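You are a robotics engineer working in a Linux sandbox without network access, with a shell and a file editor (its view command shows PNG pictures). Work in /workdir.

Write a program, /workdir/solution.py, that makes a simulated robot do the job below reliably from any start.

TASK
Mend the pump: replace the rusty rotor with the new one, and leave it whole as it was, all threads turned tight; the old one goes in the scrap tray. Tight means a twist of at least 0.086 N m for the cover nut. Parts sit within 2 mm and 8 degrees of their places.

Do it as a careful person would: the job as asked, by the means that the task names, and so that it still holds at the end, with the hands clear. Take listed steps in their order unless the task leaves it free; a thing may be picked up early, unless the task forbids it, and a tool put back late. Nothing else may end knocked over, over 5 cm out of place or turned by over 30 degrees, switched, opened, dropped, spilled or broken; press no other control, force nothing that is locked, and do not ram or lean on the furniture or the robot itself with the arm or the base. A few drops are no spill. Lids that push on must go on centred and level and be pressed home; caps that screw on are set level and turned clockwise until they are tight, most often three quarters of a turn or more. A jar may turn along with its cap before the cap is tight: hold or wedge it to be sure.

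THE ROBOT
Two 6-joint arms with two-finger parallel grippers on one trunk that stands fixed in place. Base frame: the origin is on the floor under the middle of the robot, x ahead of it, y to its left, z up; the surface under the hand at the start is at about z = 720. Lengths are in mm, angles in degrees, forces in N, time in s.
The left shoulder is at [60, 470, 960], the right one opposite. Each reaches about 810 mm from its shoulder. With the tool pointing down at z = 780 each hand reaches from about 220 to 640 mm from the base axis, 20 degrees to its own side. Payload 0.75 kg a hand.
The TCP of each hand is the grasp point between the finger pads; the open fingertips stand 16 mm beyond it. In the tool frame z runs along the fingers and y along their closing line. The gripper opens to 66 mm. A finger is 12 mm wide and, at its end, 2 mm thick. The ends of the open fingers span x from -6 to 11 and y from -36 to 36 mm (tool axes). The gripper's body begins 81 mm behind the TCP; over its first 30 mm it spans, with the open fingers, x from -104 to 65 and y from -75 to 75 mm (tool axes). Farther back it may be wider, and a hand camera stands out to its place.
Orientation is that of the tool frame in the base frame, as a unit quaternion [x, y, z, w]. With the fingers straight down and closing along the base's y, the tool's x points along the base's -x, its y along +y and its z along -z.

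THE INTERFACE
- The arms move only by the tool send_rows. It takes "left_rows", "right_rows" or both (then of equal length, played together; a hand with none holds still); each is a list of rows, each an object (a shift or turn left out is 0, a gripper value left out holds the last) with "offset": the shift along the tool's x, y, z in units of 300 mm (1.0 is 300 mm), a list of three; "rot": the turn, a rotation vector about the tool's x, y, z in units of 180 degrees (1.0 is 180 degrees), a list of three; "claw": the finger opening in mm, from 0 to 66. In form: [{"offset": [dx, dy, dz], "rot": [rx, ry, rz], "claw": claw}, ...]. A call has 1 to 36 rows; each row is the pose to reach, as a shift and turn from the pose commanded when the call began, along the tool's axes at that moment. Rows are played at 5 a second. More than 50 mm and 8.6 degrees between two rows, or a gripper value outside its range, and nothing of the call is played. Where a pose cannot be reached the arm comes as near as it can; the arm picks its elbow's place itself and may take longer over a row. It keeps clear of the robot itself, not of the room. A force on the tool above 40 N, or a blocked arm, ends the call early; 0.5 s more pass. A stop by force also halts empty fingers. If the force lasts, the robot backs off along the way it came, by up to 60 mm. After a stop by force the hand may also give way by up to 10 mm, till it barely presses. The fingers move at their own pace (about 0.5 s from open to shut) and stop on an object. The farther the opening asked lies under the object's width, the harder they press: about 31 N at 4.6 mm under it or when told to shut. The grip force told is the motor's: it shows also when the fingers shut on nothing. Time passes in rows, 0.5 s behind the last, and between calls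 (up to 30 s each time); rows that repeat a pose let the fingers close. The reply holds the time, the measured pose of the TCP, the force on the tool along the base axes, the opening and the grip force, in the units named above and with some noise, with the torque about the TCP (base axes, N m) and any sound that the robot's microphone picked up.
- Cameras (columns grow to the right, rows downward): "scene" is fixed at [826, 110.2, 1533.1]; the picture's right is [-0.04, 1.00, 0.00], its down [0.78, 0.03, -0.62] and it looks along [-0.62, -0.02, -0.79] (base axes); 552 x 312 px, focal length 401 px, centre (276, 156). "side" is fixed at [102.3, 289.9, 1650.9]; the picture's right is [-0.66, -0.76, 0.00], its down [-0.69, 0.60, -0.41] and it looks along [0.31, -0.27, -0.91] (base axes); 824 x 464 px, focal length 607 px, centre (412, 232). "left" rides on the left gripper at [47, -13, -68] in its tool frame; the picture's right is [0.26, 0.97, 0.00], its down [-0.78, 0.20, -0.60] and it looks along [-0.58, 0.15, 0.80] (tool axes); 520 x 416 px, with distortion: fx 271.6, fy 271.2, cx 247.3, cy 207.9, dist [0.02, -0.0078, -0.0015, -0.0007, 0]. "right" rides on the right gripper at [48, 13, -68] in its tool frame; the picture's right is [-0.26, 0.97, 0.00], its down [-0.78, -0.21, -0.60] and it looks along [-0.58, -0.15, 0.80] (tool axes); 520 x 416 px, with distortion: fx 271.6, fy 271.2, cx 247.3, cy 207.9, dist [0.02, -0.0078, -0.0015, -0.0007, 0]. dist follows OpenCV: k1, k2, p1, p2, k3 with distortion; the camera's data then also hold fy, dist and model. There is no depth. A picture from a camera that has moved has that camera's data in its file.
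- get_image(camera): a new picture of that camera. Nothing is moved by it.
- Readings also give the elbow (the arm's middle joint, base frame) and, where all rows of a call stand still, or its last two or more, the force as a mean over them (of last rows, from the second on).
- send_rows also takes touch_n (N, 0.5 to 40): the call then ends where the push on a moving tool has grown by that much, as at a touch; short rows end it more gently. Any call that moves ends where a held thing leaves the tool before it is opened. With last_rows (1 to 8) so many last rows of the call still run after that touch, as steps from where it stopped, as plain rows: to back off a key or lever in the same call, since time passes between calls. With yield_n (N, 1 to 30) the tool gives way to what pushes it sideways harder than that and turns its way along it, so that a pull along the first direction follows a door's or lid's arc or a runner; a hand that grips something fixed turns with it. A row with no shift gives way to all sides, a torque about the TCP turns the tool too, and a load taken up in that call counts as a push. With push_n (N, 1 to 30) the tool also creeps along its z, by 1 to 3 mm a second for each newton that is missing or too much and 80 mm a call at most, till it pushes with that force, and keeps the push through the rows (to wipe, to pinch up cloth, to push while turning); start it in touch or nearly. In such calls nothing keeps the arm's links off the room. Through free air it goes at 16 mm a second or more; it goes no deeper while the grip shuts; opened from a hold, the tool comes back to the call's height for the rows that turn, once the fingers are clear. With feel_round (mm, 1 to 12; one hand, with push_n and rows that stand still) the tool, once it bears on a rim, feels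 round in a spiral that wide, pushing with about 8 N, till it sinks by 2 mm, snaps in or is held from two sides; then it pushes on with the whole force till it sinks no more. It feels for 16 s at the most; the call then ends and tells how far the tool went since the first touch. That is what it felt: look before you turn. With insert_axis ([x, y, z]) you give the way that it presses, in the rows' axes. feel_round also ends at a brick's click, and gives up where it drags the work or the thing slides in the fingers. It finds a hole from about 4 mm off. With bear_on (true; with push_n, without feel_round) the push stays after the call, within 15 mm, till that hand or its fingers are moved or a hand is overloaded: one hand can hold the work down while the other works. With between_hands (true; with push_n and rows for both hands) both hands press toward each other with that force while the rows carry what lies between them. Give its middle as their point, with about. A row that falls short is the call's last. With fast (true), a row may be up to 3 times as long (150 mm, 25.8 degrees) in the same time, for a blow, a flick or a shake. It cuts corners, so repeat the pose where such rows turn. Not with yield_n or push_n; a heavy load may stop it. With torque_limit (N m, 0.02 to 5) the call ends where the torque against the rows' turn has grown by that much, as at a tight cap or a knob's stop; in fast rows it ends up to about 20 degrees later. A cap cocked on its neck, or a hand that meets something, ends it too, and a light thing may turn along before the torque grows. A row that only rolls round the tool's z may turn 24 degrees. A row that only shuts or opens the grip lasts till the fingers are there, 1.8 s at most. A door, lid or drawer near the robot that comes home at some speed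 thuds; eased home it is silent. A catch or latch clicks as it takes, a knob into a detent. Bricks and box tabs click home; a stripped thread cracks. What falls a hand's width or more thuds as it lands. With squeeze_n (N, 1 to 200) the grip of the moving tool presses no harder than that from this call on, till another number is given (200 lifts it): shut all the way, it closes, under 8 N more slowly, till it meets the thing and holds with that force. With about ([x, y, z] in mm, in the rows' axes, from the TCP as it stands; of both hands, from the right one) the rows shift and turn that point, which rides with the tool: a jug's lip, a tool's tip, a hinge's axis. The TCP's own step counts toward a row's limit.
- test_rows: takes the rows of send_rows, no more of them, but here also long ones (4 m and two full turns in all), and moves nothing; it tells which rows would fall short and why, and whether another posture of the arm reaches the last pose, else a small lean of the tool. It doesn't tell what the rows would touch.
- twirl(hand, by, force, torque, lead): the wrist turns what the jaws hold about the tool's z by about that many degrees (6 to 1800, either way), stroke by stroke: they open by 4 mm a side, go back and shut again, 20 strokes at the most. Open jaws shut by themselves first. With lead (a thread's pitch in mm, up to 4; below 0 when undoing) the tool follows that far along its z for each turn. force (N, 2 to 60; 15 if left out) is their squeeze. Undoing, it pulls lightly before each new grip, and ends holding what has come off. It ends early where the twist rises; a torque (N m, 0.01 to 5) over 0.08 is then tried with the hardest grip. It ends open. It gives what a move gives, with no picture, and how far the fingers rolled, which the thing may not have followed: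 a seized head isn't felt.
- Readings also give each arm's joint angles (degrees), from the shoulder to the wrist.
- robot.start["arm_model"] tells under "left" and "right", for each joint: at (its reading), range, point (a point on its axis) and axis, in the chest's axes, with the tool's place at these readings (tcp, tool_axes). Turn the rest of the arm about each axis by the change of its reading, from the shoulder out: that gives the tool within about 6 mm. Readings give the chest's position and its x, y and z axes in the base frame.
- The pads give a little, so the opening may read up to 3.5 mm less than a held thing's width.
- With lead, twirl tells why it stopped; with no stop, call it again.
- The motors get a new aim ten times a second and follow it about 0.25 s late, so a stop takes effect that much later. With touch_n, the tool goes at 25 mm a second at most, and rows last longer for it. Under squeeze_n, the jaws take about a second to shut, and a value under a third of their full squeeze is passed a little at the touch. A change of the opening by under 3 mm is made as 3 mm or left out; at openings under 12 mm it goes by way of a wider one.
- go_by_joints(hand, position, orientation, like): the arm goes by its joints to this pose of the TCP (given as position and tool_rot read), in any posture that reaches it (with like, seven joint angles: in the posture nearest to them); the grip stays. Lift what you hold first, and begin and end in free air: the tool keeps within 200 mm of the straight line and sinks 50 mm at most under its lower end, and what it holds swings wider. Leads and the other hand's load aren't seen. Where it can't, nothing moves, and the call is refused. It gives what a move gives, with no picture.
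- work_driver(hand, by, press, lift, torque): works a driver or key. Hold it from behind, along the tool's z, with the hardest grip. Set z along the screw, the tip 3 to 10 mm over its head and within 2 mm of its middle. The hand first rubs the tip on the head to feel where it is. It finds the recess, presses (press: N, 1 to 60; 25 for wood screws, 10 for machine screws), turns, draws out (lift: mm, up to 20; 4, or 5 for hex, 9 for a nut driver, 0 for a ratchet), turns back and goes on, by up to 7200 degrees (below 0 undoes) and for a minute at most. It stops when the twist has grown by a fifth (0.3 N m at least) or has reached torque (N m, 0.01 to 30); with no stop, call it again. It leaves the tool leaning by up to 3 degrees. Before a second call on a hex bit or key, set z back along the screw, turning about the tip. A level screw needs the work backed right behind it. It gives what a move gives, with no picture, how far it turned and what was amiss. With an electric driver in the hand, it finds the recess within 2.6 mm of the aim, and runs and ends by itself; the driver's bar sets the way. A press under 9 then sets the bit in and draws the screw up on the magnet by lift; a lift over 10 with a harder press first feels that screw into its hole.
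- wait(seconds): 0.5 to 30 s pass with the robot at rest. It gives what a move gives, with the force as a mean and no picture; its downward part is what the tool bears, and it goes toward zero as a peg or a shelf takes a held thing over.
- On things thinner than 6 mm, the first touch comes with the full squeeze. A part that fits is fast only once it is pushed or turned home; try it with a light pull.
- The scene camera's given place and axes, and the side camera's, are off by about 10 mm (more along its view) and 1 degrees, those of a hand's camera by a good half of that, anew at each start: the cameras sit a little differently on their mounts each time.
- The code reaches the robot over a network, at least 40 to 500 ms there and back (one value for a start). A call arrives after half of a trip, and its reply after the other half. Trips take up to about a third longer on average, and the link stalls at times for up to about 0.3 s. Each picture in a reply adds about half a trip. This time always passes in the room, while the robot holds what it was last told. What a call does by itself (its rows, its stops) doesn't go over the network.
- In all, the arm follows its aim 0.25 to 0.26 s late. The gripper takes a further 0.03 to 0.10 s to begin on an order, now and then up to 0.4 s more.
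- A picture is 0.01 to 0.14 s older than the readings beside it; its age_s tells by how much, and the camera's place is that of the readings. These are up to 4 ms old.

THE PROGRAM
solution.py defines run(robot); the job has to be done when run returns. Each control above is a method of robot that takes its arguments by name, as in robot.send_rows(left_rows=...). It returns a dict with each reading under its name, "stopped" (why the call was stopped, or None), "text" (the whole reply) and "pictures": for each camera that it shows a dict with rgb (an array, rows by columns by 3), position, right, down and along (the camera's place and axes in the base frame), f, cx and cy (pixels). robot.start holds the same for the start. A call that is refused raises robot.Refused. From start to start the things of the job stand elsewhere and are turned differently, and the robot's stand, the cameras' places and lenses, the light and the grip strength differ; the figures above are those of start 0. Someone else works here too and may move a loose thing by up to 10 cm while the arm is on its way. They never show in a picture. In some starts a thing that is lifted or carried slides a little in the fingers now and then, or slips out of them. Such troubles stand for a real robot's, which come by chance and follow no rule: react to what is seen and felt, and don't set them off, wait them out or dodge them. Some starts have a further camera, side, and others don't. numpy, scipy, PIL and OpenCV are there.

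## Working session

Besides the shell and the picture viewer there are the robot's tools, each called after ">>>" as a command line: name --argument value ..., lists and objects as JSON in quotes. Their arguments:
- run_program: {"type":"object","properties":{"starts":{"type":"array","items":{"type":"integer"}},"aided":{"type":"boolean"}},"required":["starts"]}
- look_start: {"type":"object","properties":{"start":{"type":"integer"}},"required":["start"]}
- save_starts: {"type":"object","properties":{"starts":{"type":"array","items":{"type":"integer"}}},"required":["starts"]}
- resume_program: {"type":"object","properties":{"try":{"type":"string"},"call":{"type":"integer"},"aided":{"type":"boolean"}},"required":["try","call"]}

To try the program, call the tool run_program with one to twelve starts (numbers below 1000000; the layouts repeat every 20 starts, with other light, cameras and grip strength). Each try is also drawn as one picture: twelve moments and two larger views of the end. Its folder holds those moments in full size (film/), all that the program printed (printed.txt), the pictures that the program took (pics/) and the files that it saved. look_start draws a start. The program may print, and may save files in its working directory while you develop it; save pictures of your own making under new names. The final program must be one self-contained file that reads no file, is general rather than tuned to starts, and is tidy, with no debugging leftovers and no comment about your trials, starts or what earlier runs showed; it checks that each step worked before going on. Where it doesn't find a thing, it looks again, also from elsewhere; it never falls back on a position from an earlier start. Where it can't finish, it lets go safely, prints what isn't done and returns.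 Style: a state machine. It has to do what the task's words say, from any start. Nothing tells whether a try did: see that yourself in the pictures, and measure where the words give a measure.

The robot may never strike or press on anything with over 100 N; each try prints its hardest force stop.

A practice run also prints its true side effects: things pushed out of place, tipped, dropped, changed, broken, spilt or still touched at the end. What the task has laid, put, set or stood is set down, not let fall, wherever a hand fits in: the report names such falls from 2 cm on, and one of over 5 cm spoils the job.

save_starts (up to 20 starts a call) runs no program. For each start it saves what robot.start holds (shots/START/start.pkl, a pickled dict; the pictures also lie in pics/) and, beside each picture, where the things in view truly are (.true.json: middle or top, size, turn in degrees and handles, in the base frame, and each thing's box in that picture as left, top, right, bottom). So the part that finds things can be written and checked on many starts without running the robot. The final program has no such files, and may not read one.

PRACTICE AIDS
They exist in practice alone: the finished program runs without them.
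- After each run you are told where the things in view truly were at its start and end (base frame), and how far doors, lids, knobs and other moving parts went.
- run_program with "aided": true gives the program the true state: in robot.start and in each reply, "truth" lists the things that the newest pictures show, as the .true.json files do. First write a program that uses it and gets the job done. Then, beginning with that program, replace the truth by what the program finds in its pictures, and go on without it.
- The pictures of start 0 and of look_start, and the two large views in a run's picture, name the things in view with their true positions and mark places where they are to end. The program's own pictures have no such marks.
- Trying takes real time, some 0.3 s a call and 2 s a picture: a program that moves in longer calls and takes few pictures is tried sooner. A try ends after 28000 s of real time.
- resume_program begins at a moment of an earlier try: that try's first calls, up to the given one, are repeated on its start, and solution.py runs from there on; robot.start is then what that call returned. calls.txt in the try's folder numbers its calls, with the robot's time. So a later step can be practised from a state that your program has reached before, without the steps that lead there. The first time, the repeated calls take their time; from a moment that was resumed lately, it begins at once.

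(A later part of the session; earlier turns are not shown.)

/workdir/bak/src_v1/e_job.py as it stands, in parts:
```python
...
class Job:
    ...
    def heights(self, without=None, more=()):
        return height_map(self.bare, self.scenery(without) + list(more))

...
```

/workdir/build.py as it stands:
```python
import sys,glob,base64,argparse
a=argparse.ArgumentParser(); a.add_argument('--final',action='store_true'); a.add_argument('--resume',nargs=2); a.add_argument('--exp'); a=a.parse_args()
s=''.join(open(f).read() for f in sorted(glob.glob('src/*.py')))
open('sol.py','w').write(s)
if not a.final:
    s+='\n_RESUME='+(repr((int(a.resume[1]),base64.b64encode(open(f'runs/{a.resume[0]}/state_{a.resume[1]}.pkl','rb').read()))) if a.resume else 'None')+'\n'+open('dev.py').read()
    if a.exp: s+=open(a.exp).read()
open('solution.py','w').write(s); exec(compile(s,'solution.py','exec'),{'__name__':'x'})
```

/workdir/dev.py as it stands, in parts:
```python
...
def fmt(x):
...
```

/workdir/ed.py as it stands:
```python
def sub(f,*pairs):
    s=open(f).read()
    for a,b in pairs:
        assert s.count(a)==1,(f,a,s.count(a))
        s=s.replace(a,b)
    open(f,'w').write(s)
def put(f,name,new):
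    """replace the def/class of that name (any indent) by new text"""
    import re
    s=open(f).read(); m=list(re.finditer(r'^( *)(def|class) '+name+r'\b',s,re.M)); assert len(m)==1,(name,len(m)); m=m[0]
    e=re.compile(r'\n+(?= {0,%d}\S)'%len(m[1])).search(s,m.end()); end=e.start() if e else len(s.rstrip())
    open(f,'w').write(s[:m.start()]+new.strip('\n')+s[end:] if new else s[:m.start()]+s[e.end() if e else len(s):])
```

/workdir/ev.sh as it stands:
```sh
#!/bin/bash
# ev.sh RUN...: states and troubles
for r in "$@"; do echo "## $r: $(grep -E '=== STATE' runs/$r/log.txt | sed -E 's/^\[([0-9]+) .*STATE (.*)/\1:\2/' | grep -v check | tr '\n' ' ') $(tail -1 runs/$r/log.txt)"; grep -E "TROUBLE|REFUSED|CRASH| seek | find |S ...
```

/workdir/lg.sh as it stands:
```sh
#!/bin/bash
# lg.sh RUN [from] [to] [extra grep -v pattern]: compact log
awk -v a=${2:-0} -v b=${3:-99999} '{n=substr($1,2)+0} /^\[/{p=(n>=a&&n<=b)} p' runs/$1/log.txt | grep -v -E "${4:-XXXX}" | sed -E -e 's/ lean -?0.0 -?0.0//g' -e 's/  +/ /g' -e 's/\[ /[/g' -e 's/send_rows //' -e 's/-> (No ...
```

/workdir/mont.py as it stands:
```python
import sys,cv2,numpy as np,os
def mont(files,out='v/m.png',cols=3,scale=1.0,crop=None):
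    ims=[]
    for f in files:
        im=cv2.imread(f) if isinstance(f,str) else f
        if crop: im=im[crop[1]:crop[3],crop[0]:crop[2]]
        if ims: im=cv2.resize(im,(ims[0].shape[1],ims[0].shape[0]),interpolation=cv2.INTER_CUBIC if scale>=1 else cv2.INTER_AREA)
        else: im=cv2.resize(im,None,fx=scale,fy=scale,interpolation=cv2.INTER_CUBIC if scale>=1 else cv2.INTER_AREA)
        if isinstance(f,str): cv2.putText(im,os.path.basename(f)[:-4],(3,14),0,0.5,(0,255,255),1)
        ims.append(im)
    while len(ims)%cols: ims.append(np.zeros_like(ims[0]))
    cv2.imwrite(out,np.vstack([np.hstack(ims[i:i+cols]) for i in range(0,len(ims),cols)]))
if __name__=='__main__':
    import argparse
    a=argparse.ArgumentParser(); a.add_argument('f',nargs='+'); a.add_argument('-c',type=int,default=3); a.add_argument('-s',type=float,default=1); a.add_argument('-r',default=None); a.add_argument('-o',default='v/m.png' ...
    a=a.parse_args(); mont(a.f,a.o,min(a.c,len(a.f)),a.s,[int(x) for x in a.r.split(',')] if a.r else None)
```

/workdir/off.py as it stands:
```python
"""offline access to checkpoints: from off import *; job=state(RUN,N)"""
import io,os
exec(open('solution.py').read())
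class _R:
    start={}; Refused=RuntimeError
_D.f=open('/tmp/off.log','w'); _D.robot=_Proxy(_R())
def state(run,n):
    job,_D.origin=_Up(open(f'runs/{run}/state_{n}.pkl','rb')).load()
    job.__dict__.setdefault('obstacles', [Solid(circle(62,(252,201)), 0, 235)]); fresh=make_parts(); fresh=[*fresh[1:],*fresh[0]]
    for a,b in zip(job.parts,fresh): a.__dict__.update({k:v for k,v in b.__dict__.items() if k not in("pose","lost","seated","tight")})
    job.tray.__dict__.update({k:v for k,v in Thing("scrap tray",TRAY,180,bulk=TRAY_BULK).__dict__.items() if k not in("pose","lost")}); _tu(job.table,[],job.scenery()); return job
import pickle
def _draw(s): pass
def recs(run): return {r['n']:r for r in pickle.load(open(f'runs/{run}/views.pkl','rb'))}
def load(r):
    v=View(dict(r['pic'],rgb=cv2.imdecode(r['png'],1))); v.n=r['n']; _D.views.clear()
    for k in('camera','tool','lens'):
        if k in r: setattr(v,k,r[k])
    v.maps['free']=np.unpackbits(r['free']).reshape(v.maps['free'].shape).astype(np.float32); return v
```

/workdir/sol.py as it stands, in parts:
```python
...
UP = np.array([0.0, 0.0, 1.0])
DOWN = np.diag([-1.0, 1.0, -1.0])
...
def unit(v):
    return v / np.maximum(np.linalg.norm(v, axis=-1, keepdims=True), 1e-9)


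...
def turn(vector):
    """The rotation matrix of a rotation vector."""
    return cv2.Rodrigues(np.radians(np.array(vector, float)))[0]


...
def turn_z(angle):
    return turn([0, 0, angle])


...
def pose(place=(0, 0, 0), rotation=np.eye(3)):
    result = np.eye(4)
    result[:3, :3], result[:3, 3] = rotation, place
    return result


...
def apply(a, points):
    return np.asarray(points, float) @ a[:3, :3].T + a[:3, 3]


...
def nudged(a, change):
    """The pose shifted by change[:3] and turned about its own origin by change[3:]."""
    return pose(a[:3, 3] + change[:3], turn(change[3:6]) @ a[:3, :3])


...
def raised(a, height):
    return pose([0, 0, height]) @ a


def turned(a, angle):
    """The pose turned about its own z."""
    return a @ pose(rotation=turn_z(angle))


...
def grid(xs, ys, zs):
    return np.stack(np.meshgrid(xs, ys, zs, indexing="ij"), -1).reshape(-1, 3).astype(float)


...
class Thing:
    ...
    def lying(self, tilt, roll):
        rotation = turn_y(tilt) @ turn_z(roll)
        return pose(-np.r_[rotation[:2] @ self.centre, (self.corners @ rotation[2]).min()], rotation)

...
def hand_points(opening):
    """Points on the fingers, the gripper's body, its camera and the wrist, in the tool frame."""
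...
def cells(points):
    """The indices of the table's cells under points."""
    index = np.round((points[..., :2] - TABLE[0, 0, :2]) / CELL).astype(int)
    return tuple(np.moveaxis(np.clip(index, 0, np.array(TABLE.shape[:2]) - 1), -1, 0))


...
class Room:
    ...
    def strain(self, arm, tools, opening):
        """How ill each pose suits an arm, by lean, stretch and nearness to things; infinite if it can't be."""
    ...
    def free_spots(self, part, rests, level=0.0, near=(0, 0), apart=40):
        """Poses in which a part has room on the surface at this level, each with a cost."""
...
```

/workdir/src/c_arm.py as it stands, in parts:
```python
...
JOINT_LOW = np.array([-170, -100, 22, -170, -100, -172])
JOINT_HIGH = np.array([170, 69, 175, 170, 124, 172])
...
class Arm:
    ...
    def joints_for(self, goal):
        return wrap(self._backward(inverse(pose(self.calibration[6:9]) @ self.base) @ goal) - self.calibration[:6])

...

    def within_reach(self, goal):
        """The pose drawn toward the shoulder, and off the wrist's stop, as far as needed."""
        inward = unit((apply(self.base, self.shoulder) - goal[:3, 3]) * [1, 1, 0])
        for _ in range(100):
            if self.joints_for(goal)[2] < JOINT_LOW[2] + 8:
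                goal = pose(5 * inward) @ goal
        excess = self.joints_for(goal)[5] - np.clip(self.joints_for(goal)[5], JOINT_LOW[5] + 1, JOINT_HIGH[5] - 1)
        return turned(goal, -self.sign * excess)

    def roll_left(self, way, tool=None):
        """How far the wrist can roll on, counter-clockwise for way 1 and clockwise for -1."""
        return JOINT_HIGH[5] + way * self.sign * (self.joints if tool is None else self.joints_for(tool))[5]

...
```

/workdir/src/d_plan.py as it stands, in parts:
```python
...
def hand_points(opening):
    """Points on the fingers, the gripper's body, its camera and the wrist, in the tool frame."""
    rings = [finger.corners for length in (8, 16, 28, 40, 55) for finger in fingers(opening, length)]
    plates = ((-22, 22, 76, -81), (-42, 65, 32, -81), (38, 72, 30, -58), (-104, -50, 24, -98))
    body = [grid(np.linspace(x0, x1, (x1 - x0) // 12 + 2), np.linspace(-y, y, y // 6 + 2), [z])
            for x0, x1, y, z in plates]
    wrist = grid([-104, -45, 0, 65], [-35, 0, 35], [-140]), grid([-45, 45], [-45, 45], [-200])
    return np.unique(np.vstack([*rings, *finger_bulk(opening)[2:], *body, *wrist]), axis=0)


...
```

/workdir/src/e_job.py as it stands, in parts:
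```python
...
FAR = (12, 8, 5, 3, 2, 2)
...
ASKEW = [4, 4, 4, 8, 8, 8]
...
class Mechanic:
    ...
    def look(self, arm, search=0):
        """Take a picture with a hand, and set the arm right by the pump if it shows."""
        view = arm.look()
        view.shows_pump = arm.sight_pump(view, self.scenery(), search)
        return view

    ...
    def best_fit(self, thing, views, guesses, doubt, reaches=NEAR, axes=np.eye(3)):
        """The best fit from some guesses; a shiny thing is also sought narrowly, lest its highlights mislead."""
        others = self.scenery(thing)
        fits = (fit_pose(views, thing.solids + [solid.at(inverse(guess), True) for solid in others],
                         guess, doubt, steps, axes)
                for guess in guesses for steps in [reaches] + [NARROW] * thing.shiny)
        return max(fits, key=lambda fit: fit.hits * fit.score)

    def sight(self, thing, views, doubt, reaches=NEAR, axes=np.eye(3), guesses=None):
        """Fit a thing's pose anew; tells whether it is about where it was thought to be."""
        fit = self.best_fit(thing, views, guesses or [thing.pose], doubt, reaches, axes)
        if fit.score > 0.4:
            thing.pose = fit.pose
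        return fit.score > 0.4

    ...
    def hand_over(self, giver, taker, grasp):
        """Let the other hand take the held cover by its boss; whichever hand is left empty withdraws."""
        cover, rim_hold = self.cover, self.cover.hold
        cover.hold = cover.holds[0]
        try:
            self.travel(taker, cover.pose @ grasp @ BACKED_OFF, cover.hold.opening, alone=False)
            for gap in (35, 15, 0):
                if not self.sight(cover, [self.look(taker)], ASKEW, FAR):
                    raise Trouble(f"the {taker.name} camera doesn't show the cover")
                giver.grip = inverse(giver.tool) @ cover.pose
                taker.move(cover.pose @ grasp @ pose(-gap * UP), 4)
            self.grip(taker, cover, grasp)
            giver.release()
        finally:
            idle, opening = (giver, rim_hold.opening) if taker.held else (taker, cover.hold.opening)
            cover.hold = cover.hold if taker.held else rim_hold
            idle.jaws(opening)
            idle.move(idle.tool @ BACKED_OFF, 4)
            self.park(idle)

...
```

```bash
cd /workdir && python - <<'E'
from ed import *
put('src/c_arm.py','within_reach','''    def within_reach(self, goal):
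        """The pose drawn toward the shoulder, stood more upright and rolled off the wrist's stop, as far as needed."""
        inward = unit((apply(self.base, self.shoulder) - goal[:3, 3]) * [1, 1, 0])
        for _ in range(100):
            joints = self.joints_for(goal)
            if joints[2] < JOINT_LOW[2] + 8:
                goal = pose(5 * inward) @ goal
            elif joints[4] > JOINT_HIGH[4] - 4:
                goal = nudged(goal, np.r_[0, 0, 0, 2 * unit(np.cross(UP, goal[:3, 2]))])
        excess = self.joints_for(goal)[5] - np.clip(self.joints_for(goal)[5], JOINT_LOW[5] + 1, JOINT_HIGH[5] - 1)
        return turned(goal, -self.sign * excess)
''')
E
sed -n '/def within_reach/,/def roll_left/p' src/c_arm.py; python build.py && python lint.py
cat > t60.py <<'E'
from off import *
for r,n in (('050_start168',446),('050_start170',551)):
    job=state(r,n)
    arm=job.working[-1]; print(arm.name, arm.joints, fmt(arm.tool))
    for dz in (0,40,80,120,160): g=arm.within_reach(raised(arm.tool,dz)); print(dz, fmt(g), arm.joints_for(g))
E
python t60.py
```

```text
    def within_reach(self, goal):
        """The pose drawn toward the shoulder, stood more upright and rolled off the wrist's stop, as far as needed."""
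        inward = unit((apply(self.base, self.shoulder) - goal[:3, 3]) * [1, 1, 0])
        for _ in range(100):
            joints = self.joints_for(goal)
            if joints[2] < JOINT_LOW[2] + 8:
                goal = pose(5 * inward) @ goal
            elif joints[4] > JOINT_HIGH[4] - 4:
                goal = nudged(goal, np.r_[0, 0, 0, 2 * unit(np.cross(UP, goal[:3, 2]))])
        excess = self.joints_for(goal)[5] - np.clip(self.joints_for(goal)[5], JOINT_LOW[5] + 1, JOINT_HIGH[5] - 1)
        return turned(goal, -self.sign * excess)

    def roll_left(self, way, tool=None):
unknown attrs ['start', 'send_rows', 'Refused', 'go_by_joints', 'get_image']
unused defs []
unused attrs []
long []
left [ 13.32  50.84  78.72  26.48 117.77   7.12] <-11.7 199.0 125.8 yaw -27 lean 68.7 9.3 v>
0 <-11.7 199.0 125.8 yaw -27 lean 68.7 9.3 v> [ 13.32  50.84  78.72  26.48 117.77   7.12]
40 <-11.7 199.0 165.8 yaw -25 lean 66.9 9.2 v> [ 13.43  44.77  80.32  26.8  119.91   8.98]
80 <-11.7 199.0 205.8 yaw -19 lean 61.4 8.7 v> [ 13.83  37.16  81.9   25.93 119.72  10.92]
120 <-11.7 199.0 245.8 yaw -13 lean 53.8 8.0 v> [ 14.52  29.35  82.44  24.29 118.88  13.04]
160 <-11.7 199.0 285.8 yaw -10 lean 46.1 7.2 v> [ 15.42  22.57  81.28  22.44 118.8   15.33]
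left [ 26.45  51.29  76.39  27.42 117.69  24.59] <4.0 176.1 124.9 yaw 0 lean 69.2 -0.7 v>
0 <4.0 176.1 124.9 yaw 0 lean 69.2 -0.7 v> [ 26.45  51.29  76.39  27.42 117.69  24.59]
40 <4.0 176.1 164.9 yaw 0 lean 67.2 -0.7 v> [ 26.58  45.31  77.91  27.69 119.77  26.56]
80 <4.0 176.1 204.9 yaw 0 lean 61.2 -0.6 v> [ 27.03  37.8   79.5   26.62 119.48  28.6 ]
120 <4.0 176.1 244.9 yaw -0 lean 53.2 -0.6 v> [ 27.82  30.1   80.06  24.7  118.53  30.83]
160 <4.0 176.1 284.9 yaw -0 lean 47.2 -0.5 v> [ 28.56  24.51  78.19  23.45 119.88  33.35]
```

```bash
cd /workdir && for s in 169 171 172 173; do W=230 ./ev.sh 050_start$s | grep -v -E "find Job|seek Job" | cut -c1-700; done
```

```text
## 050_start169: 0:survey 57:take_nut_off 161:take_nut_off 264:take_cover_off 323:recover 341:turn_cover_over 376:recover 394:clear_away 434:recover 456:recover 517:recover 536:turn_cover_over 619:recover 639:turn_cover_over 639:recover 649:push_clear 676:turn_cover_over 676:recover 686:push_clear 710:turn_cover_over 710:recover 720:push_clear 743:turn_cover_over 743:recover 753:push_clear 777:turn_cover_over 777:recover 787:push_clear 787:recover 797:turn_cover_over 797:recover 807:push_clear 807:recover 817:turn_cover_over 817:recover 827:push_clear 827:recover 837:turn_cover_over 837:recover 847:push_clear 847:recover 857:turn_cover_over 857:finish  [859 1691s] END real 2120.91 cpu 549.83
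[323 511s] move right <32.0 -190.5 118.9 yaw 151 lean 68.2 9.7 v> 45 TROUBLE the right hand can't reach that far
[376 638s] easiest Job left [[<-48.0 -177.0 0.0 yaw 0 lean 0.0 0.0> 2.72] [<-21.0 -213.0 0.0 yaw 0 lean 0.0 0.0> 3.29] [<-75.0 -114.0 0.0 yaw 0 lean 0.0 0.0> 3.59] [<-66.0 -213.0 0.0 yaw 0 lean 0.0 0.0> 3.71] [<-12.0 -150.0 0.0 ya
[434 732s] roll right -105.45 TROUBLE the cover slipped out of the fingers
[456 797s] reach_for Job right cover <-1.3 4.9 27.6 yaw -75 lean -9.6 38.4 v> TROUBLE the cover is no longer where it was
[639 1168s] route Room [right left] cover [[<-32.3 -150.0 70.5 yaw 90 lean 70.0 0.0> 7.16] [<-86.3 111.0 70.5 yaw 90 lean 70.0 0.0> 7.59] [<-86.3 3.0 70.5 yaw 90 lean 70.0 0.0> 7.67] [<-86.3 -96.0 70.5 yaw 90 lean 70.0 0.0> 7.77] 
[676 1268s] route Room [right left] cover [[<-32.3 -150.0 70.5 yaw 90 lean 70.0 0.0> 7.16] [<-86.3 102.0 70.5 yaw 90 lean 70.0 0.0> 7.63] [<-86.3 3.0 70.5 yaw 90 lean 70.0 0.0> 7.67] [<-86.3 -96.0 70.5 yaw 90 lean 70.0 0.0> 7.82] 
[710 1372s] route Room [right left] cover [[<-32.3 -150.0 70.5 yaw 90 lean 70.0 0.0> 7.16] [<-86.3 102.0 70.5 yaw 90 lean 70.0 0.0> 7.63] [<-86.3 3.0 70.5 yaw 90 lean 70.0 0.0> 7.67] [<-86.3 -96.0 70.5 yaw 90 lean 70.0 0.0> 7.82] 
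[743 1463s] route Room [right left] cover [[<-32.3 -150.0 70.5 yaw 90 lean 70.0 0.0> 7.16] [<-86.3 102.0 70.5 yaw 90 lean 70.0 0.0> 7.63] [<-86.3 3.0 70.5 yaw 90 lean 70.0 0.0> 7.67] [<-86.3 -96.0 70.5 yaw 90 lean 70.0 0.0> 7.82] 
[777 1558s] route Room [right left] cover [[<-32.3 -150.0 70.5 yaw 90 lean 70.0 0.0> 7.16] [<-86.3 102.0 70.5 yaw 90 lean 70.0 0.0> 7.63] [<-86.3 3.0 70.5 yaw 90 lean 70.0 0.0> 7.67] [<-86.3 -96.0 70.5 yaw 90 lean 70.0 0.0> 7.82] 
[787 1589s] push Room [right left] cover TROUBLE no hand can move the cover from where it is
[797 1599s] route Room [right left] cover [[<-32.3 -150.0 70.5 yaw 90 lean 70.0 0.0> 7.16] [<-86.3 102.0 70.5 yaw 90 lean 70.0 0.0> 7.63] [<-86.3 3.0 70.5 yaw 90 lean 70.0 0.0> 7.67] [<-86.3 -96.0 70.5 yaw 90 lean 70.0 0.0> 7.82] 
[807 1616s] push Room [right left] cover TROUBLE no hand can move the cover from where it is
[817 1625s] route Room [right left] cover [[<-32.3 -150.0 70.5 yaw 90 lean 70.0 0.0> 7.16] [<-86.3 102.0 70.5 yaw 90 lean 70.0 0.0> 7.63] [<-86.3 3.0 70.5 yaw 90 lean 70.0 0.0> 7.67] [<-86.3 -96.0 70.5 yaw 90 lean 70.0 0.0> 7.82] 
[827 1641s] push Room [right left] cover TROUBLE no hand can move the cover from where it is
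[837 1651s] route Room [right left] cover [[<-32.3 -150.0 70.5 yaw 90 lean 70.0 0.0> 7.16] [<-86.3 102.0 70.5 yaw 90 lean 70.0 0.0> 7.63] [<-86.3 3.0 70.5 yaw 90 lean 70.0 0.0> 7.67] [<-86.3 -96.0 70.5 yaw 90 lean 70.0 0.0> 7.82] 
[847 1668s] push Room [right left] cover TROUBLE no hand can move the cover from where it is
[857 1677s] route Room [right left] cover [[<-32.3 -150.0 70.5 yaw 90 lean 70.0 0.0> 7.16] [<-86.3 102.0 70.5 yaw 90 lean 70.0 0.0> 7.63] [<-86.3 3.0 70.5 yaw 90 lean 70.0 0.0> 7.67] [<-86.3 -96.0 70.5 yaw 90 lean 70.0 0.0> 7.82] 
## 050_start171: 0:survey 57:take_nut_off 162:take_nut_off 275:take_cover_off 336:recover 354:turn_cover_over 378:recover 395:clear_away 422:turn_cover_over 462:recover 478:clear_away 503:turn_cover_over 558:recover 594:recover 613:turn_cover_over 694:recover 715:turn_cover_over  [770 1443s] END real 1717.23 cpu 292.33
[336 554s] move right <-87.8 -106.5 86.2 yaw -61 lean 9.9 68.4 v> 45 TROUBLE the right hand can't reach that far
[378 674s] hand_over Job right left <2.2 -8.3 24.7 yaw -75 lean 9.6 -38.4 v> TROUBLE the left camera doesn't show the cover
[459 800s] grip Job left cover <0.0 5.1 27.6 yaw -90 lean 0.0 40.0 v> TROUBLE the fingers missed the cover
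[462 812s] hand_over Job right left <0.0 5.1 27.6 yaw -90 lean 0.0 40.0 v> TROUBLE the fingers missed the cover
[558 974s] set_down Job right <-75.0 -114.0 0.0 yaw 180 lean 0.0 0.0> TROUBLE the cover didn't stay as it was set down
[594 1070s] move right <-21.3 -61.9 116.7 yaw -3 lean 69.9 0.2 v> 45 TROUBLE the right hand can't reach that far
## 050_start172: 0:survey 57:take_nut_off 167:take_nut_off 276:take_cover_off 332:recover 344:clear_away 389:recover 407:turn_cover_over 480:recover 520:recover 562:recover 596:turn_cover_over 606:recover 642:turn_cover_over  [702 1632s] END real 2041.80 cpu 578.57
[332 632s] SAYS left hand out of reach, approached as far as the arm can: row 17 (row 17: joint 6 at its end (1 is at the shoulder); short by 4.0 mm and 3.0 degrees)
[332 632s] move left <-121.4 19.2 172.3 yaw 60 lean -9.7 68.4 v> 12 None TROUBLE the left hand was stopped on its way
[606 1374s] move right <-129.4 -134.0 54.6 yaw 92 lean -1.4 39.7 v> 3 TROUBLE the cover slipped out of the fingers
## 050_start173: 0:survey 57:take_nut_off 168:take_nut_off 279:take_cover_off 341:recover 368:turn_cover_over 442:recover 476:turn_cover_over 552:recover 570:turn_cover_over 570:recover 580:push_clear 603:turn_cover_over  [661 1319s] END real 1764.69 cpu 428.76
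[442 789s] move left <-48.2 115.9 118.7 yaw -152 lean 68.3 -9.6 v> 45 TROUBLE the left hand can't reach that far
[570 1102s] route Room [right left] cover [[<-113.3 -6.0 70.5 yaw 90 lean 70.0 0.0> 6.61] [<-113.3 102.0 70.5 yaw 90 lean 70.0 0.0> 7.14] [<-104.3 174.0 70.5 yaw 90 lean 70.0 0.0> 7.56] [<-131.3 -78.0 70.5 yaw 90 lean 70.0 0.0> 7.
```

```bash
cd /workdir && W=210 ./lg.sh 050_start171 366 378 '  fit|  \. |correct' | tail -32; python show.py 050_start171 372 375 2>&1 | tail -3
```

```text
[366 644s] move right <-75.0 -183.6 157.0 yaw 48 lean 0.1 0.5 v> 12 None at <-75.5 -184.3 155.4 yaw 48 lean 0.1 0.8 v> press -2.04
[367 646s] roll right 116.81 at <-74.8 -183.0 157.0 yaw 164 lean 0.0 0.6 v> press -1.97
[368 650s] move right <-90.4 -17.3 157.0 yaw 91 lean -0.2 -70.3 v> 12 None at <-89.7 -17.4 156.8 yaw 92 lean -0.3 -69.9 v> press 0.16
[369 653s] move right <-90.4 -17.3 79.4 yaw 91 lean -0.2 -70.3 v> 12 None at <-89.0 -18.8 77.1 yaw 91 lean -0.6 -70.0 v> press -0.19
[369 653s] travel right <-90.4 -17.3 79.4 yaw 91 lean -0.2 -70.3 v> -> None
[370 653s] TRUTH pump cover [-106. 4. 67.] y92.0 t110
[370 653s] posefit [view370] 83 0.86 <-107.3 -8.6 71.1 yaw 180 lean -0.4 -70.2 v> cover [0. -0.03 -0.2 -0.26 -0.06 0.01]
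[370 653s] sight cover [view370] [0.70 0.30 2.50 0.50 4 1.50] [12 8 5 3 2 2] array(3, 3) [<-107.3 -8.4 71.0 yaw 180 lean -0.7 -70.2 v> <-107.3 -8.4 64.0 yaw 180 lean -0.7 -70.2 v> <-107.3 -8.4 57.0 yaw 180 lean
[370 653s] sight_held right -> view370
[371 656s] roll left -115.95 at <-70.5 422.7 294.0 yaw -116 lean -0.6 0.1 v> press -0.75
[372 660s] move left <-93.4 82.6 131.5 yaw -62 lean 9.5 68.5 v> 20 None at <-91.7 81.7 130.1 yaw -64 lean 9.3 68.3 v> press -0.23
[373 661s] move left <-93.4 82.6 93.5 yaw -62 lean 9.5 68.5 v> 20 41.30 at <-91.6 81.9 93.0 yaw -63 lean 9.4 68.2 v> press -0.00
[373 661s] travel left <-93.4 82.6 93.5 yaw -62 lean 9.5 68.5 v> 41.30 alone=False -> None
[374 661s] TRUTH pump cover [-106. 5. 67.] y93.0 t109
[374 661s] posefit [view374] 55 0.27 <-105.0 -9.0 69.9 yaw -179 lean 1.0 -72.8 v> cover [2.26 -0.41 -1.17 2.63 1.31 1.04]
[374 661s] sight cover [view374] [4 4 4 8 8 8] [12 8 5 3 2 2] -> False
[376 667s] move left <-79.9 146.6 116.5 yaw -64 lean 9.4 68.2 v> 4 at <-78.6 144.7 118.3 yaw -64 lean 9.3 68.2 v> press -1.76
[377 670s] roll left 120.96 at <-79.2 145.7 119.1 yaw 8 lean 9.5 68.2 v> press -1.69
[378 674s] move left <-69.2 421.6 290.0 yaw 0 v> 20 66 at <-69.2 421.9 290.7 yaw -0 lean -0.2 0.2 v> press -1.34
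[378 674s] travel left <-69.2 421.6 290.0 yaw 0 v> 66 alone=False -> None
[378 674s] park left -> None
[378 674s] hand_over right left <2.2 -8.3 24.7 yaw -75 lean 9.6 -38.4 v> TROUBLE the left camera doesn't show the cover
[378 674s] turn_cover_over TROUBLE the left camera doesn't show the cover
[378 674s] === STATE recover
[0, 6, 8, 10, 11, 13, 15, 17, 19, 21, 23, 25, 30, 32, 34, 35, 37, 39, 41, 43, 45, 47, 49, 51, 53, 55, 57, 61, 63, 65, 72, 81, 91, 100, 108, 116, 128, 136, 141, 143, 148, 152, 156, 158, 160, 162, 168, 170, 172, 185, 194, 202, 210, 219, 228, 239, 247, 252, 254, 261, 265, 269, 271, 273, 275, 277, 279, 281, 294, 298, 300, 305, 309, 312, 314, 316, 318, 322, 324, 326, 332, 340, 342, 344, 346, 348, 350, 352, 354, 357, 359, 361, 365, 370, 374, 389, 391, 393, 395, 399, 401, 408, 412, 416, 418, 420, 422, 425, 427, 429, 433, 438, 441, 443, 445, 452, 459, 472, 474, 476, 478, 480, 482, 491, 495, 497, 499, 501, 503, 508, 510, 512, 518, 523, 526, 528, 530, 542, 547, 549, 554, 558, 562, 564, 566, 568, 570, 572, 574, 576, 578, 580, 582, 589, 599, 601, 603, 605, 607, 609, 611, 613, 616, 618, 620, 624, 629, 631, 633, 635, 646, 651, 653, 658, 662, 665, 667, 669, 671, 674, 676, 678, 688, 698, 700, 702, 704, 709, 711, 713, 715, 719, 721, 723, 726, 731, 733, 735, 737, 745, 749, 751, 756, 760, 764, 766, 768, 770]
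```

```bash
cd /workdir && python show.py 050_start171 374 441 443 445 >/dev/null 2>&1; W=210 ./lg.sh 050_start171 438 462 '  fit|correct|sight cover' | tail -42
```

```text
[443 778s] sight cover [view443] [4 4 4 8 8 8] [12 8 5 3 2 2] -> True
[444 781s] . left [354.2, -128.2, 802.9] F [-3.8, 5.9, 5.2] T [0.49, 0.05, 0.0] w 40.90 0.00
[444 781s] move left <-10.5 -94.7 87.5 yaw 90 lean -0.3 50.7 v> 4 at <-8.1 -95.6 94.1 yaw 89 lean -0.4 50.9 v> press 0.37
[445 781s] TRUTH pump cover [-10. -122. 73.] y10.0 t90
[445 781s] posefit [view445] 117 0.79 <-10.7 -133.3 72.7 yaw -0 lean -0.0 -89.4 v> cover [-0.34 0.62 -0.56 0.02 -0.03 -0.1 ]
[445 781s] sight cover [view445] [4 4 4 8 8 8] [12 8 5 3 2 2] -> True
[446 783s] . left [357.5, -140.8, 800.7] F [-4.9, 10.2, 13.0] T [1.78, 0.0, 0.16] w 40.90 0.00
[446 783s] move left <-10.7 -105.6 77.4 yaw 90 lean -0.2 50.6 v> 4 at <-5.5 -108.0 92.1 yaw 89 lean -0.8 51.6 v> press 0.96
[447 785s] . left [357.6, -141.3, 801.5] F [-2.1, 7.1, 21.4] T [3.45, -0.17, 0.37] w 40.90 0.10
[447 785s] settle left <-10.7 -105.6 77.4 yaw 90 lean -0.2 50.6 v> 0.80 1.40 -> False at <-5.4 -108.5 92.8 yaw 89 lean -1.0 51.8 v> press 1.82
[448 786s] . left [357.1, -141.5, 801.0] F [2.1, -2.2, 6.0] T [1.4, -0.02, 0.05] w 40.90 0.10
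[449 787s] . left [357.1, -141.3, 800.6] F [2.0, -1.8, -2.9] T [-0.02, -0.06, 0.1] w 40.90 0.10
[449 787s] relax left -0.50 at <-5.8 -108.6 92.0 yaw 88 lean -0.8 51.7 v> press -2.22
[450 788s] . left [354.9, -142.7, 803.2] F [-1.9, 0.2, -0.4] T [-0.05, 0.02, 0.01] w 15.30 0.60
[451 790s] . left [357.9, -141.5, 804.1] F [2.4, -1.2, -2.0] T [0.03, 0.1, -0.1] w 41.20 0.00
[452 790s] TRUTH pump cover [-8. -123. 72.] y76.0 t89
[452 790s] posefit [view452] 71 0.57 <-8.8 -134.2 72.7 yaw 1 lean 0.8 -89.0 v> cover [1.87 -0.89 0.01 0.01 -0.01 0.84]
[452 790s] sight cover [view452] [4 4 0.10 0.10 0.10 8] [6 4 2 2] guesses=[<-10.7 -133.3 72.7 yaw -0 lean -0.0 -89.4 v> <-10.7 -133.3 72.7 yaw 0 lean -0.0 -89.4 v> <-10.7 -133.3 72.7 yaw -0 lean -0.0 -89.4 v> <
[452 790s] sight_loose cover view452 -> True
[453 793s] . left [358.7, -141.2, 801.1] F [-0.4, 3.8, 10.1] T [1.48, -0.05, -0.16] w 41.20 0.10
[454 796s] . left [360.0, -141.7, 801.9] F [-1.3, 9.2, 18.5] T [2.81, -0.18, 0.1] w 41.20 0.10
[454 796s] settle left <-9.2 -106.5 77.4 yaw 90 lean -0.9 50.6 v> 0.80 1.40 -> False at <-2.4 -108.5 93.2 yaw 90 lean -1.7 51.9 v> press 1.72
[455 796s] . left [359.3, -141.8, 801.4] F [3.4, -3.7, 3.0] T [0.74, -0.03, -0.11] w 41.20 0.10
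[456 797s] . left [359.5, -141.7, 801.2] F [0.6, -1.3, -3.1] T [0.01, -0.02, 0.05] w 41.20 0.10
[456 797s] relax left -0.50 at <-3.0 -108.7 92.5 yaw 89 lean -1.5 51.8 v> press -2.20
[457 798s] . left [355.7, -143.6, 802.9] F [-0.9, -1.0, -0.8] T [0.04, 0.1, -0.1] w 15.50 1.00
[458 800s] . left [360.6, -141.6, 803.6] F [0.6, -2.8, -2.5] T [0.0, -0.04, 0.04] w 41.60 0.10
[459 800s] TRUTH pump cover [-9. -123. 71.] y82.0 t87
[459 800s] posefit [view459] 36 0.26 <-10.4 -134.1 72.7 yaw -2 lean -2.6 -87.3 v> cover [0.26 -0.76 -0. -0.01 0. -2.59]
[459 800s] sight cover [view459] [4 4 0.10 0.10 0.10 8] [6 4 2 2] guesses=[<-10.7 -133.3 72.7 yaw -0 lean -0.0 -89.4 v> <-10.7 -133.3 72.7 yaw 0 lean -0.0 -89.4 v> <-10.7 -133.3 72.7 yaw -0 lean -0.0 -89.4 v> <
[459 800s] sight_loose cover view459 -> False
[459 800s] grip left cover <0.0 5.1 27.6 yaw -90 lean 0.0 40.0 v> TROUBLE the fingers missed the cover
[460 802s] . left [360.8, -141.7, 804.4] F [0.1, -0.7, -1.8] T [-0.04, -0.02, 0.03] w 41.60 0.00
[461 806s] . left [359.0, -88.7, 851.8] F [3.9, -4.7, -3.1] T [-0.03, -0.1, 0.09] w 41.60 0.10
[461 806s] move left <-3.4 -53.4 139.1 yaw 89 lean -1.5 51.8 v> 4 at <-2.1 -54.3 141.9 yaw 89 lean -1.8 52.2 v> press -2.52
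[462 812s] . left [302.8, 396.6, 1011.1] F [3.9, -1.3, 0.0] T [-0.08, -0.09, 0.05] w 65.50 0.00
[462 812s] move left <-69.2 421.6 290.0 yaw 0 v> 20 66 at <-69.7 420.4 292.8 yaw 0 lean -0.2 0.0 v> press -1.32
[462 812s] travel left <-69.2 421.6 290.0 yaw 0 v> 66 alone=False -> None
[462 812s] park left -> None
[462 812s] hand_over right left <0.0 5.1 27.6 yaw -90 lean 0.0 40.0 v> TROUBLE the fingers missed the cover
[462 812s] turn_cover_over TROUBLE the fingers missed the cover
[462 812s] === STATE recover
```

View /workdir/v/m.png

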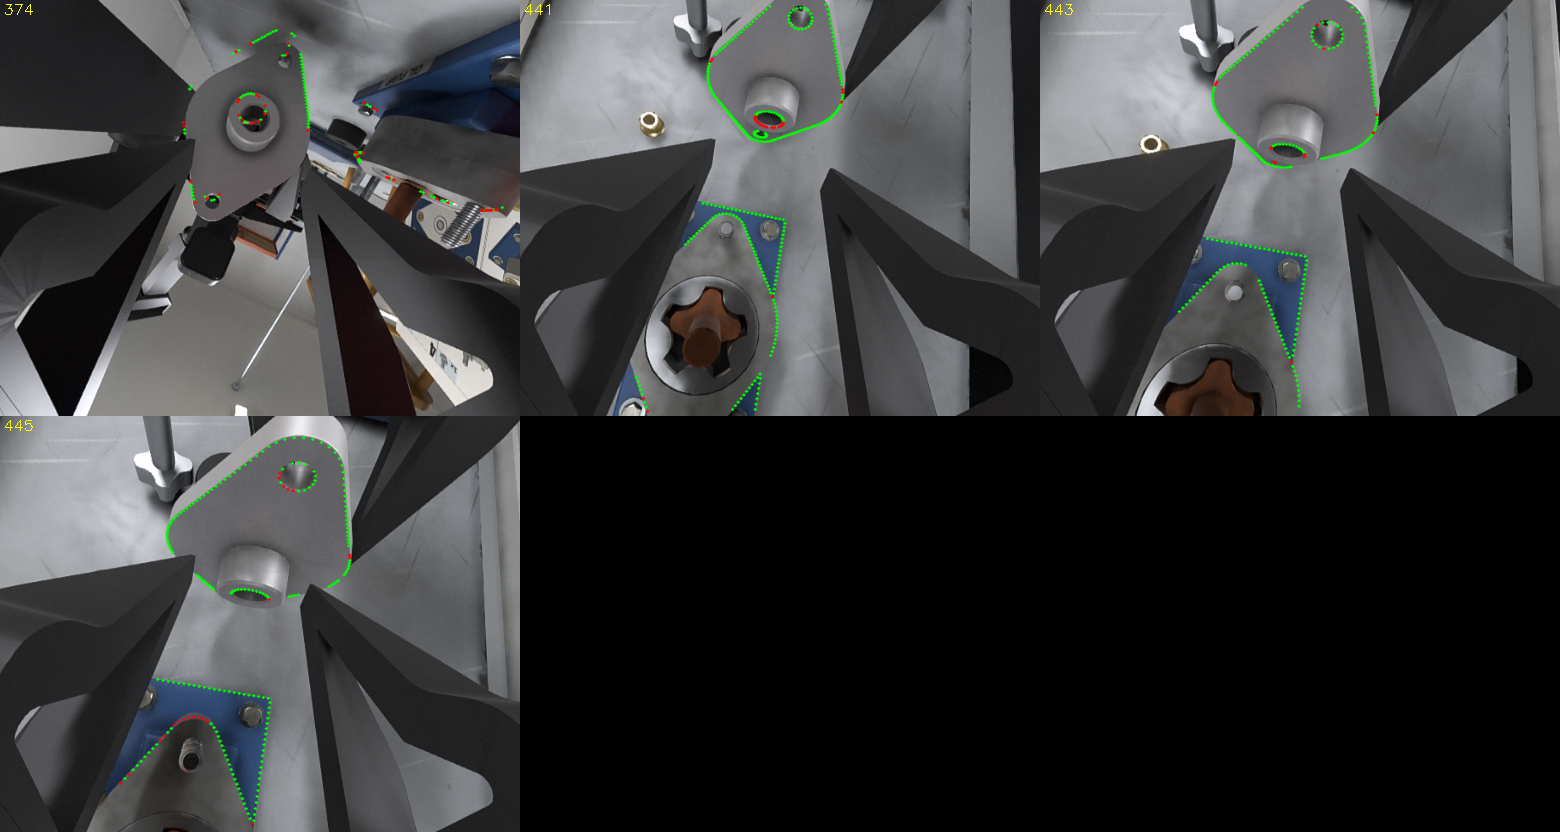

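```bash
cd /workdir && grep -E "^\[374 " runs/050_start171/log.txt | cut -c1-200; cat > t61.py <<'E'
from off import *
job=state('050_start171',422)
T=pose([-5.4,-108.5,92.8], turn([-51.8,0,0])@turn_z(89)@DOWN); print(fmt(T))
P=apply(T,hand_points(41)); H=hand_points(41)
room=job.room(job.cover)
c=P[:,2]-room.heights[cells(P)]
for i in np.argsort(c)[:6]: print(H[i],P[i],c[i])
for z in range(-98,-160,-10): print(z, apply(T,[[-104,0,z]]))
E
python t61.py
```

```text
[374 661s]      TRUTH pump cover [-106.    5.   67.] y93.0 t109
[374 661s]      fit [view374] 25 0.15 [-0.43  0.1  -0.08  0.06  0.01 -0.04]
[374 661s]       posefit [view374] 55 0.27 <-105.0 -9.0 69.9 yaw -179 lean 1.0 -72.8 v> cover [ 2.26 -0.41 -1.17  2.63  1.31  1.04]
[374 661s]   sight Job cover [view374] [4 4 4 8 8 8] [12 8 5 3 2 2] -> False
<-5.4 -108.5 92.8 yaw 88 lean -0.0 51.8 v>
[-60.8  -4.8 -98. ] [  0.46   6.06 105.7 ] 14.097034757102534
[-104.    14.4  -98. ] [-17.98  32.97  71.49] 17.43985700592637
[-104.     4.8  -98. ] [-8.38 32.87 71.62] 17.571521907378255
[-104.    -4.8  -98. ] [ 1.21 32.77 71.75] 17.703186808830154
[-104.   -14.4  -98. ] [10.81 32.66 71.88] 17.834851710282038
[-104.  -24.  -98.] [20.41 32.56 72.02] 17.966516611733923
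-98 [[-3.58 32.82 71.69]]
-108 [[-3.58 40.68 77.87]]
-118 [[-3.58 48.54 84.06]]
-128 [[-3.58 56.39 90.24]]
-138 [[-3.58 64.25 96.42]]
-148 [[ -3.58  72.11 102.61]]
-158 [[ -3.58  79.97 108.79]]
```

```bash
cd /workdir && python - <<'E'
from ed import *
sub('src/d_plan.py',
('''    plates = ((-22, 22, 76, -81), (-42, 65, 32, -81), (38, 72, 30, -58), (-104, -50, 24, -98))
''','''    plates = [(-22, 22, 76, -81), (-42, 65, 32, -81), (38, 72, 30, -58), (-104, -50, 24, -98)]
    plates += [(-112, -104, 24, z) for z in (-107, -116, -125, -134)]
'''))
sub('src/e_job.py',
('''            for gap in (35, 15, 0):
                if not self.sight(cover, [self.look(taker)], ASKEW, FAR):
''','''            for gap, shifts in ((35, (-8, 0, 8)), (15, [0]), (0, [0])):
                guesses = [pose(shift) @ cover.pose for shift in grid(shifts, shifts, shifts)]
                if not self.sight(cover, [self.look(taker)], ASKEW, FAR, guesses=guesses):
'''))
E
python build.py && python lint.py; cat > t62.py <<'E'
from off import *
import time
job=state('050_start171',354); R=recs('050_start171'); v=load(R[374])
c=job.cover; c.lost=False
c.pose=pose([-107.3,-8.6,71.1], turn([-109.8,0,0])@turn_z(0))
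for yaw in (0,90,180,270):
  for s in (1,-1):
    P=pose([-107.3,-8.6,71.1], turn([s*109.8,0,0])@turn_z(yaw))
    if P[1,2]<0: continue
    print(yaw,s,fmt(P))
    t=time.time(); f=job.best_fit(c,[v],[pose(sh)@P for sh in grid(*[(-8,0,8)]*3)],ASKEW,FAR); print(f.hits,f.score,fmt(f.pose),time.time()-t)
E
python t62.py
```

```text
unknown attrs ['start', 'send_rows', 'Refused', 'go_by_joints', 'get_image']
unused defs []
unused attrs []
long []
0 -1 <-107.3 -8.6 71.1 yaw -180 lean -0.0 -70.2 v>
160 0.7843137254901961 <-101.3 -7.5 74.9 yaw 180 lean -0.3 -69.6 v> 1.3627822399139404
90 -1 <-107.3 -8.6 71.1 yaw 90 lean -0.0 -70.2 v>
49 0.24623115577889448 <-98.4 -0.8 70.8 yaw 86 lean 1.8 -70.3 v> 1.3759520053863525
180 -1 <-107.3 -8.6 71.1 yaw 0 lean -0.0 -70.2 v>
158 0.7745098039215687 <-101.3 -7.5 74.9 yaw 0 lean -0.3 -69.6 v> 1.3875699043273926
270 -1 <-107.3 -8.6 71.1 yaw -90 lean -0.0 -70.2 v>
48 0.2513089005235602 <-98.8 -16.3 72.3 yaw -84 lean 5.3 -74.0 v> 1.3688344955444336
```

```bash
cd /workdir && W=200 ./lg.sh 050_start169 619 790 | grep -E "push Room|STATE (push|turn)|TRUTH.*cover|find Job" | cut -c1-200 | awk 'NR<45'; ls runs/050_start169 | grep -E "map|png" | tr '\n' ' '
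```

```text
[625 1132s] TRUTH outer rotor ring [0. 3. 47.] y-90.0 t0; pump cover [-81. 204. 12.] y80.0 t180
[639 1168s] === STATE turn_cover_over
[649 1201s] === STATE push_clear
[649 1201s] push Room [right left] cover -> [left <-80.9 203.6 36.6 yaw -165 lean 14.5 3.8 v> <-80.9 143.6 36.6 yaw -165 lean 14.5 3.8 v>]
[662 1232s] TRUTH outer rotor ring [0. 3. 47.] y-90.0 t0; pump cover [-84. 145. 12.] y98.0 t180
[676 1268s] === STATE turn_cover_over
[686 1300s] === STATE push_clear
[686 1300s] push Room [right left] cover -> [left <-84.7 146.2 35.6 yaw -180 lean 15.0 -0.0 v> <-84.7 206.2 35.6 yaw -180 lean 15.0 -0.0 v>]
[696 1328s] TRUTH outer rotor ring [0. 3. 47.] y-90.0 t0; pump cover [-88. 205. 12.] y73.0 t180
[710 1372s] === STATE turn_cover_over
[720 1403s] === STATE push_clear
[720 1403s] push Room [right left] cover -> [left <-88.7 204.9 36.5 yaw -180 lean 15.0 -0.0 v> <-73.2 147.0 36.5 yaw -180 lean 15.0 -0.0 v>]
[729 1429s] TRUTH outer rotor ring [0. 3. 47.] y-90.0 t0; pump cover [-77. 148. 12.] y86.0 t180
[743 1463s] === STATE turn_cover_over
[753 1495s] === STATE push_clear
[753 1495s] push Room [right left] cover -> [left <-79.6 148.9 35.1 yaw -180 v> <-79.6 208.9 35.1 yaw -180 v>]
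[777 1558s] === STATE turn_cover_over
[787 1589s] === STATE push_clear
[787 1589s] push Room [right left] cover TROUBLE no hand can move the cover from where it is
film.png map_0049.png map_0057.png map_0161.png map_0264.png map_0307.png map_0341.png map_0394.png map_0419.png map_0454.png map_0474.png map_0536.png map_0596.png map_0639.png map_0649.png map_0676.png map_0686.png map_0710.png map_0720.png map_0743.png map_0753.png map_0777.png map_0787.png map_0797.png map_0807.png map_0817.png map_0827.png map_0837.png map_0847.png map_0857.png 
```

```bash
cd /workdir && cat > t63.py <<'E'
from off import *
import time
job=state('050_start169',639); c=job.cover; room=job.room(c)
print(fmt(c.pose), fmt(job.tray.pose))
for hold in c.rim_holds:
    print([np.round(room.strain(a, c.pose@hold.grasps, hold.opening),1) for a in job.arms])
for yaw in (-60,-30,30,60,90):
    P=turned(c.pose,yaw)
    print(yaw,[float(np.round(min(room.strain(a, P@hold.grasps, hold.opening).min() for a in job.arms),1)) for hold in c.rim_holds])
on_end = [raised(c.lying(tilt, roll), z) for tilt, roll, z in grid((70, 90, 110), (90, 270), (15, 60, 120))]
spots = [(spot, cost + spot[2, 3] / 15) for spot, cost in room.free_spots(c, on_end, apart=70)]
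for hold in c.rim_holds:
    cs=np.array([np.hstack([room.strain(a, s@hold.grasps, hold.opening) for a in job.arms]) for s,_ in spots])
    print(cs.min(0))
E
python t63.py; python -c "
import cv2
a=cv2.imread('/workdir/runs/050_start169/map_0639.png'); cv2.imwrite('/workdir/v/m.png',cv2.resize(a,None,fx=3,fy=3,interpolation=0))"
```

```text
<-80.9 203.6 23.9 yaw 170 lean 0.0 -0.0 v> <40.0 170.1 -0.1 yaw 180 lean 0.1 0.0>
[array([inf, inf]), array([inf, inf])]
[array([inf, inf]), array([inf, inf])]
[array([inf, inf]), array([inf, inf])]
[array([inf, inf]), array([inf, inf])]
[array([inf, inf]), array([inf, inf])]
[array([inf, inf]), array([inf, inf])]
-60 [5.4, 8.6, inf, inf, inf, inf]
-30 [inf, inf, inf, inf, inf, inf]
30 [inf, inf, inf, inf, 4.7, inf]
60 [4.5, 5.6, inf, inf, 3.7, 4.3]
90 [4.5, 4.4, inf, 5.2, 3.7, 3.7]
[3.52 3.5  3.69 3.56]
[3.5  3.52 3.56 3.69]
[7.64 7.76 7.62 7.57]
[7.76 7.64 7.57 7.62]
[4.54 4.52 4.41 4.4 ]
[4.52 4.54 4.4  4.41]
```

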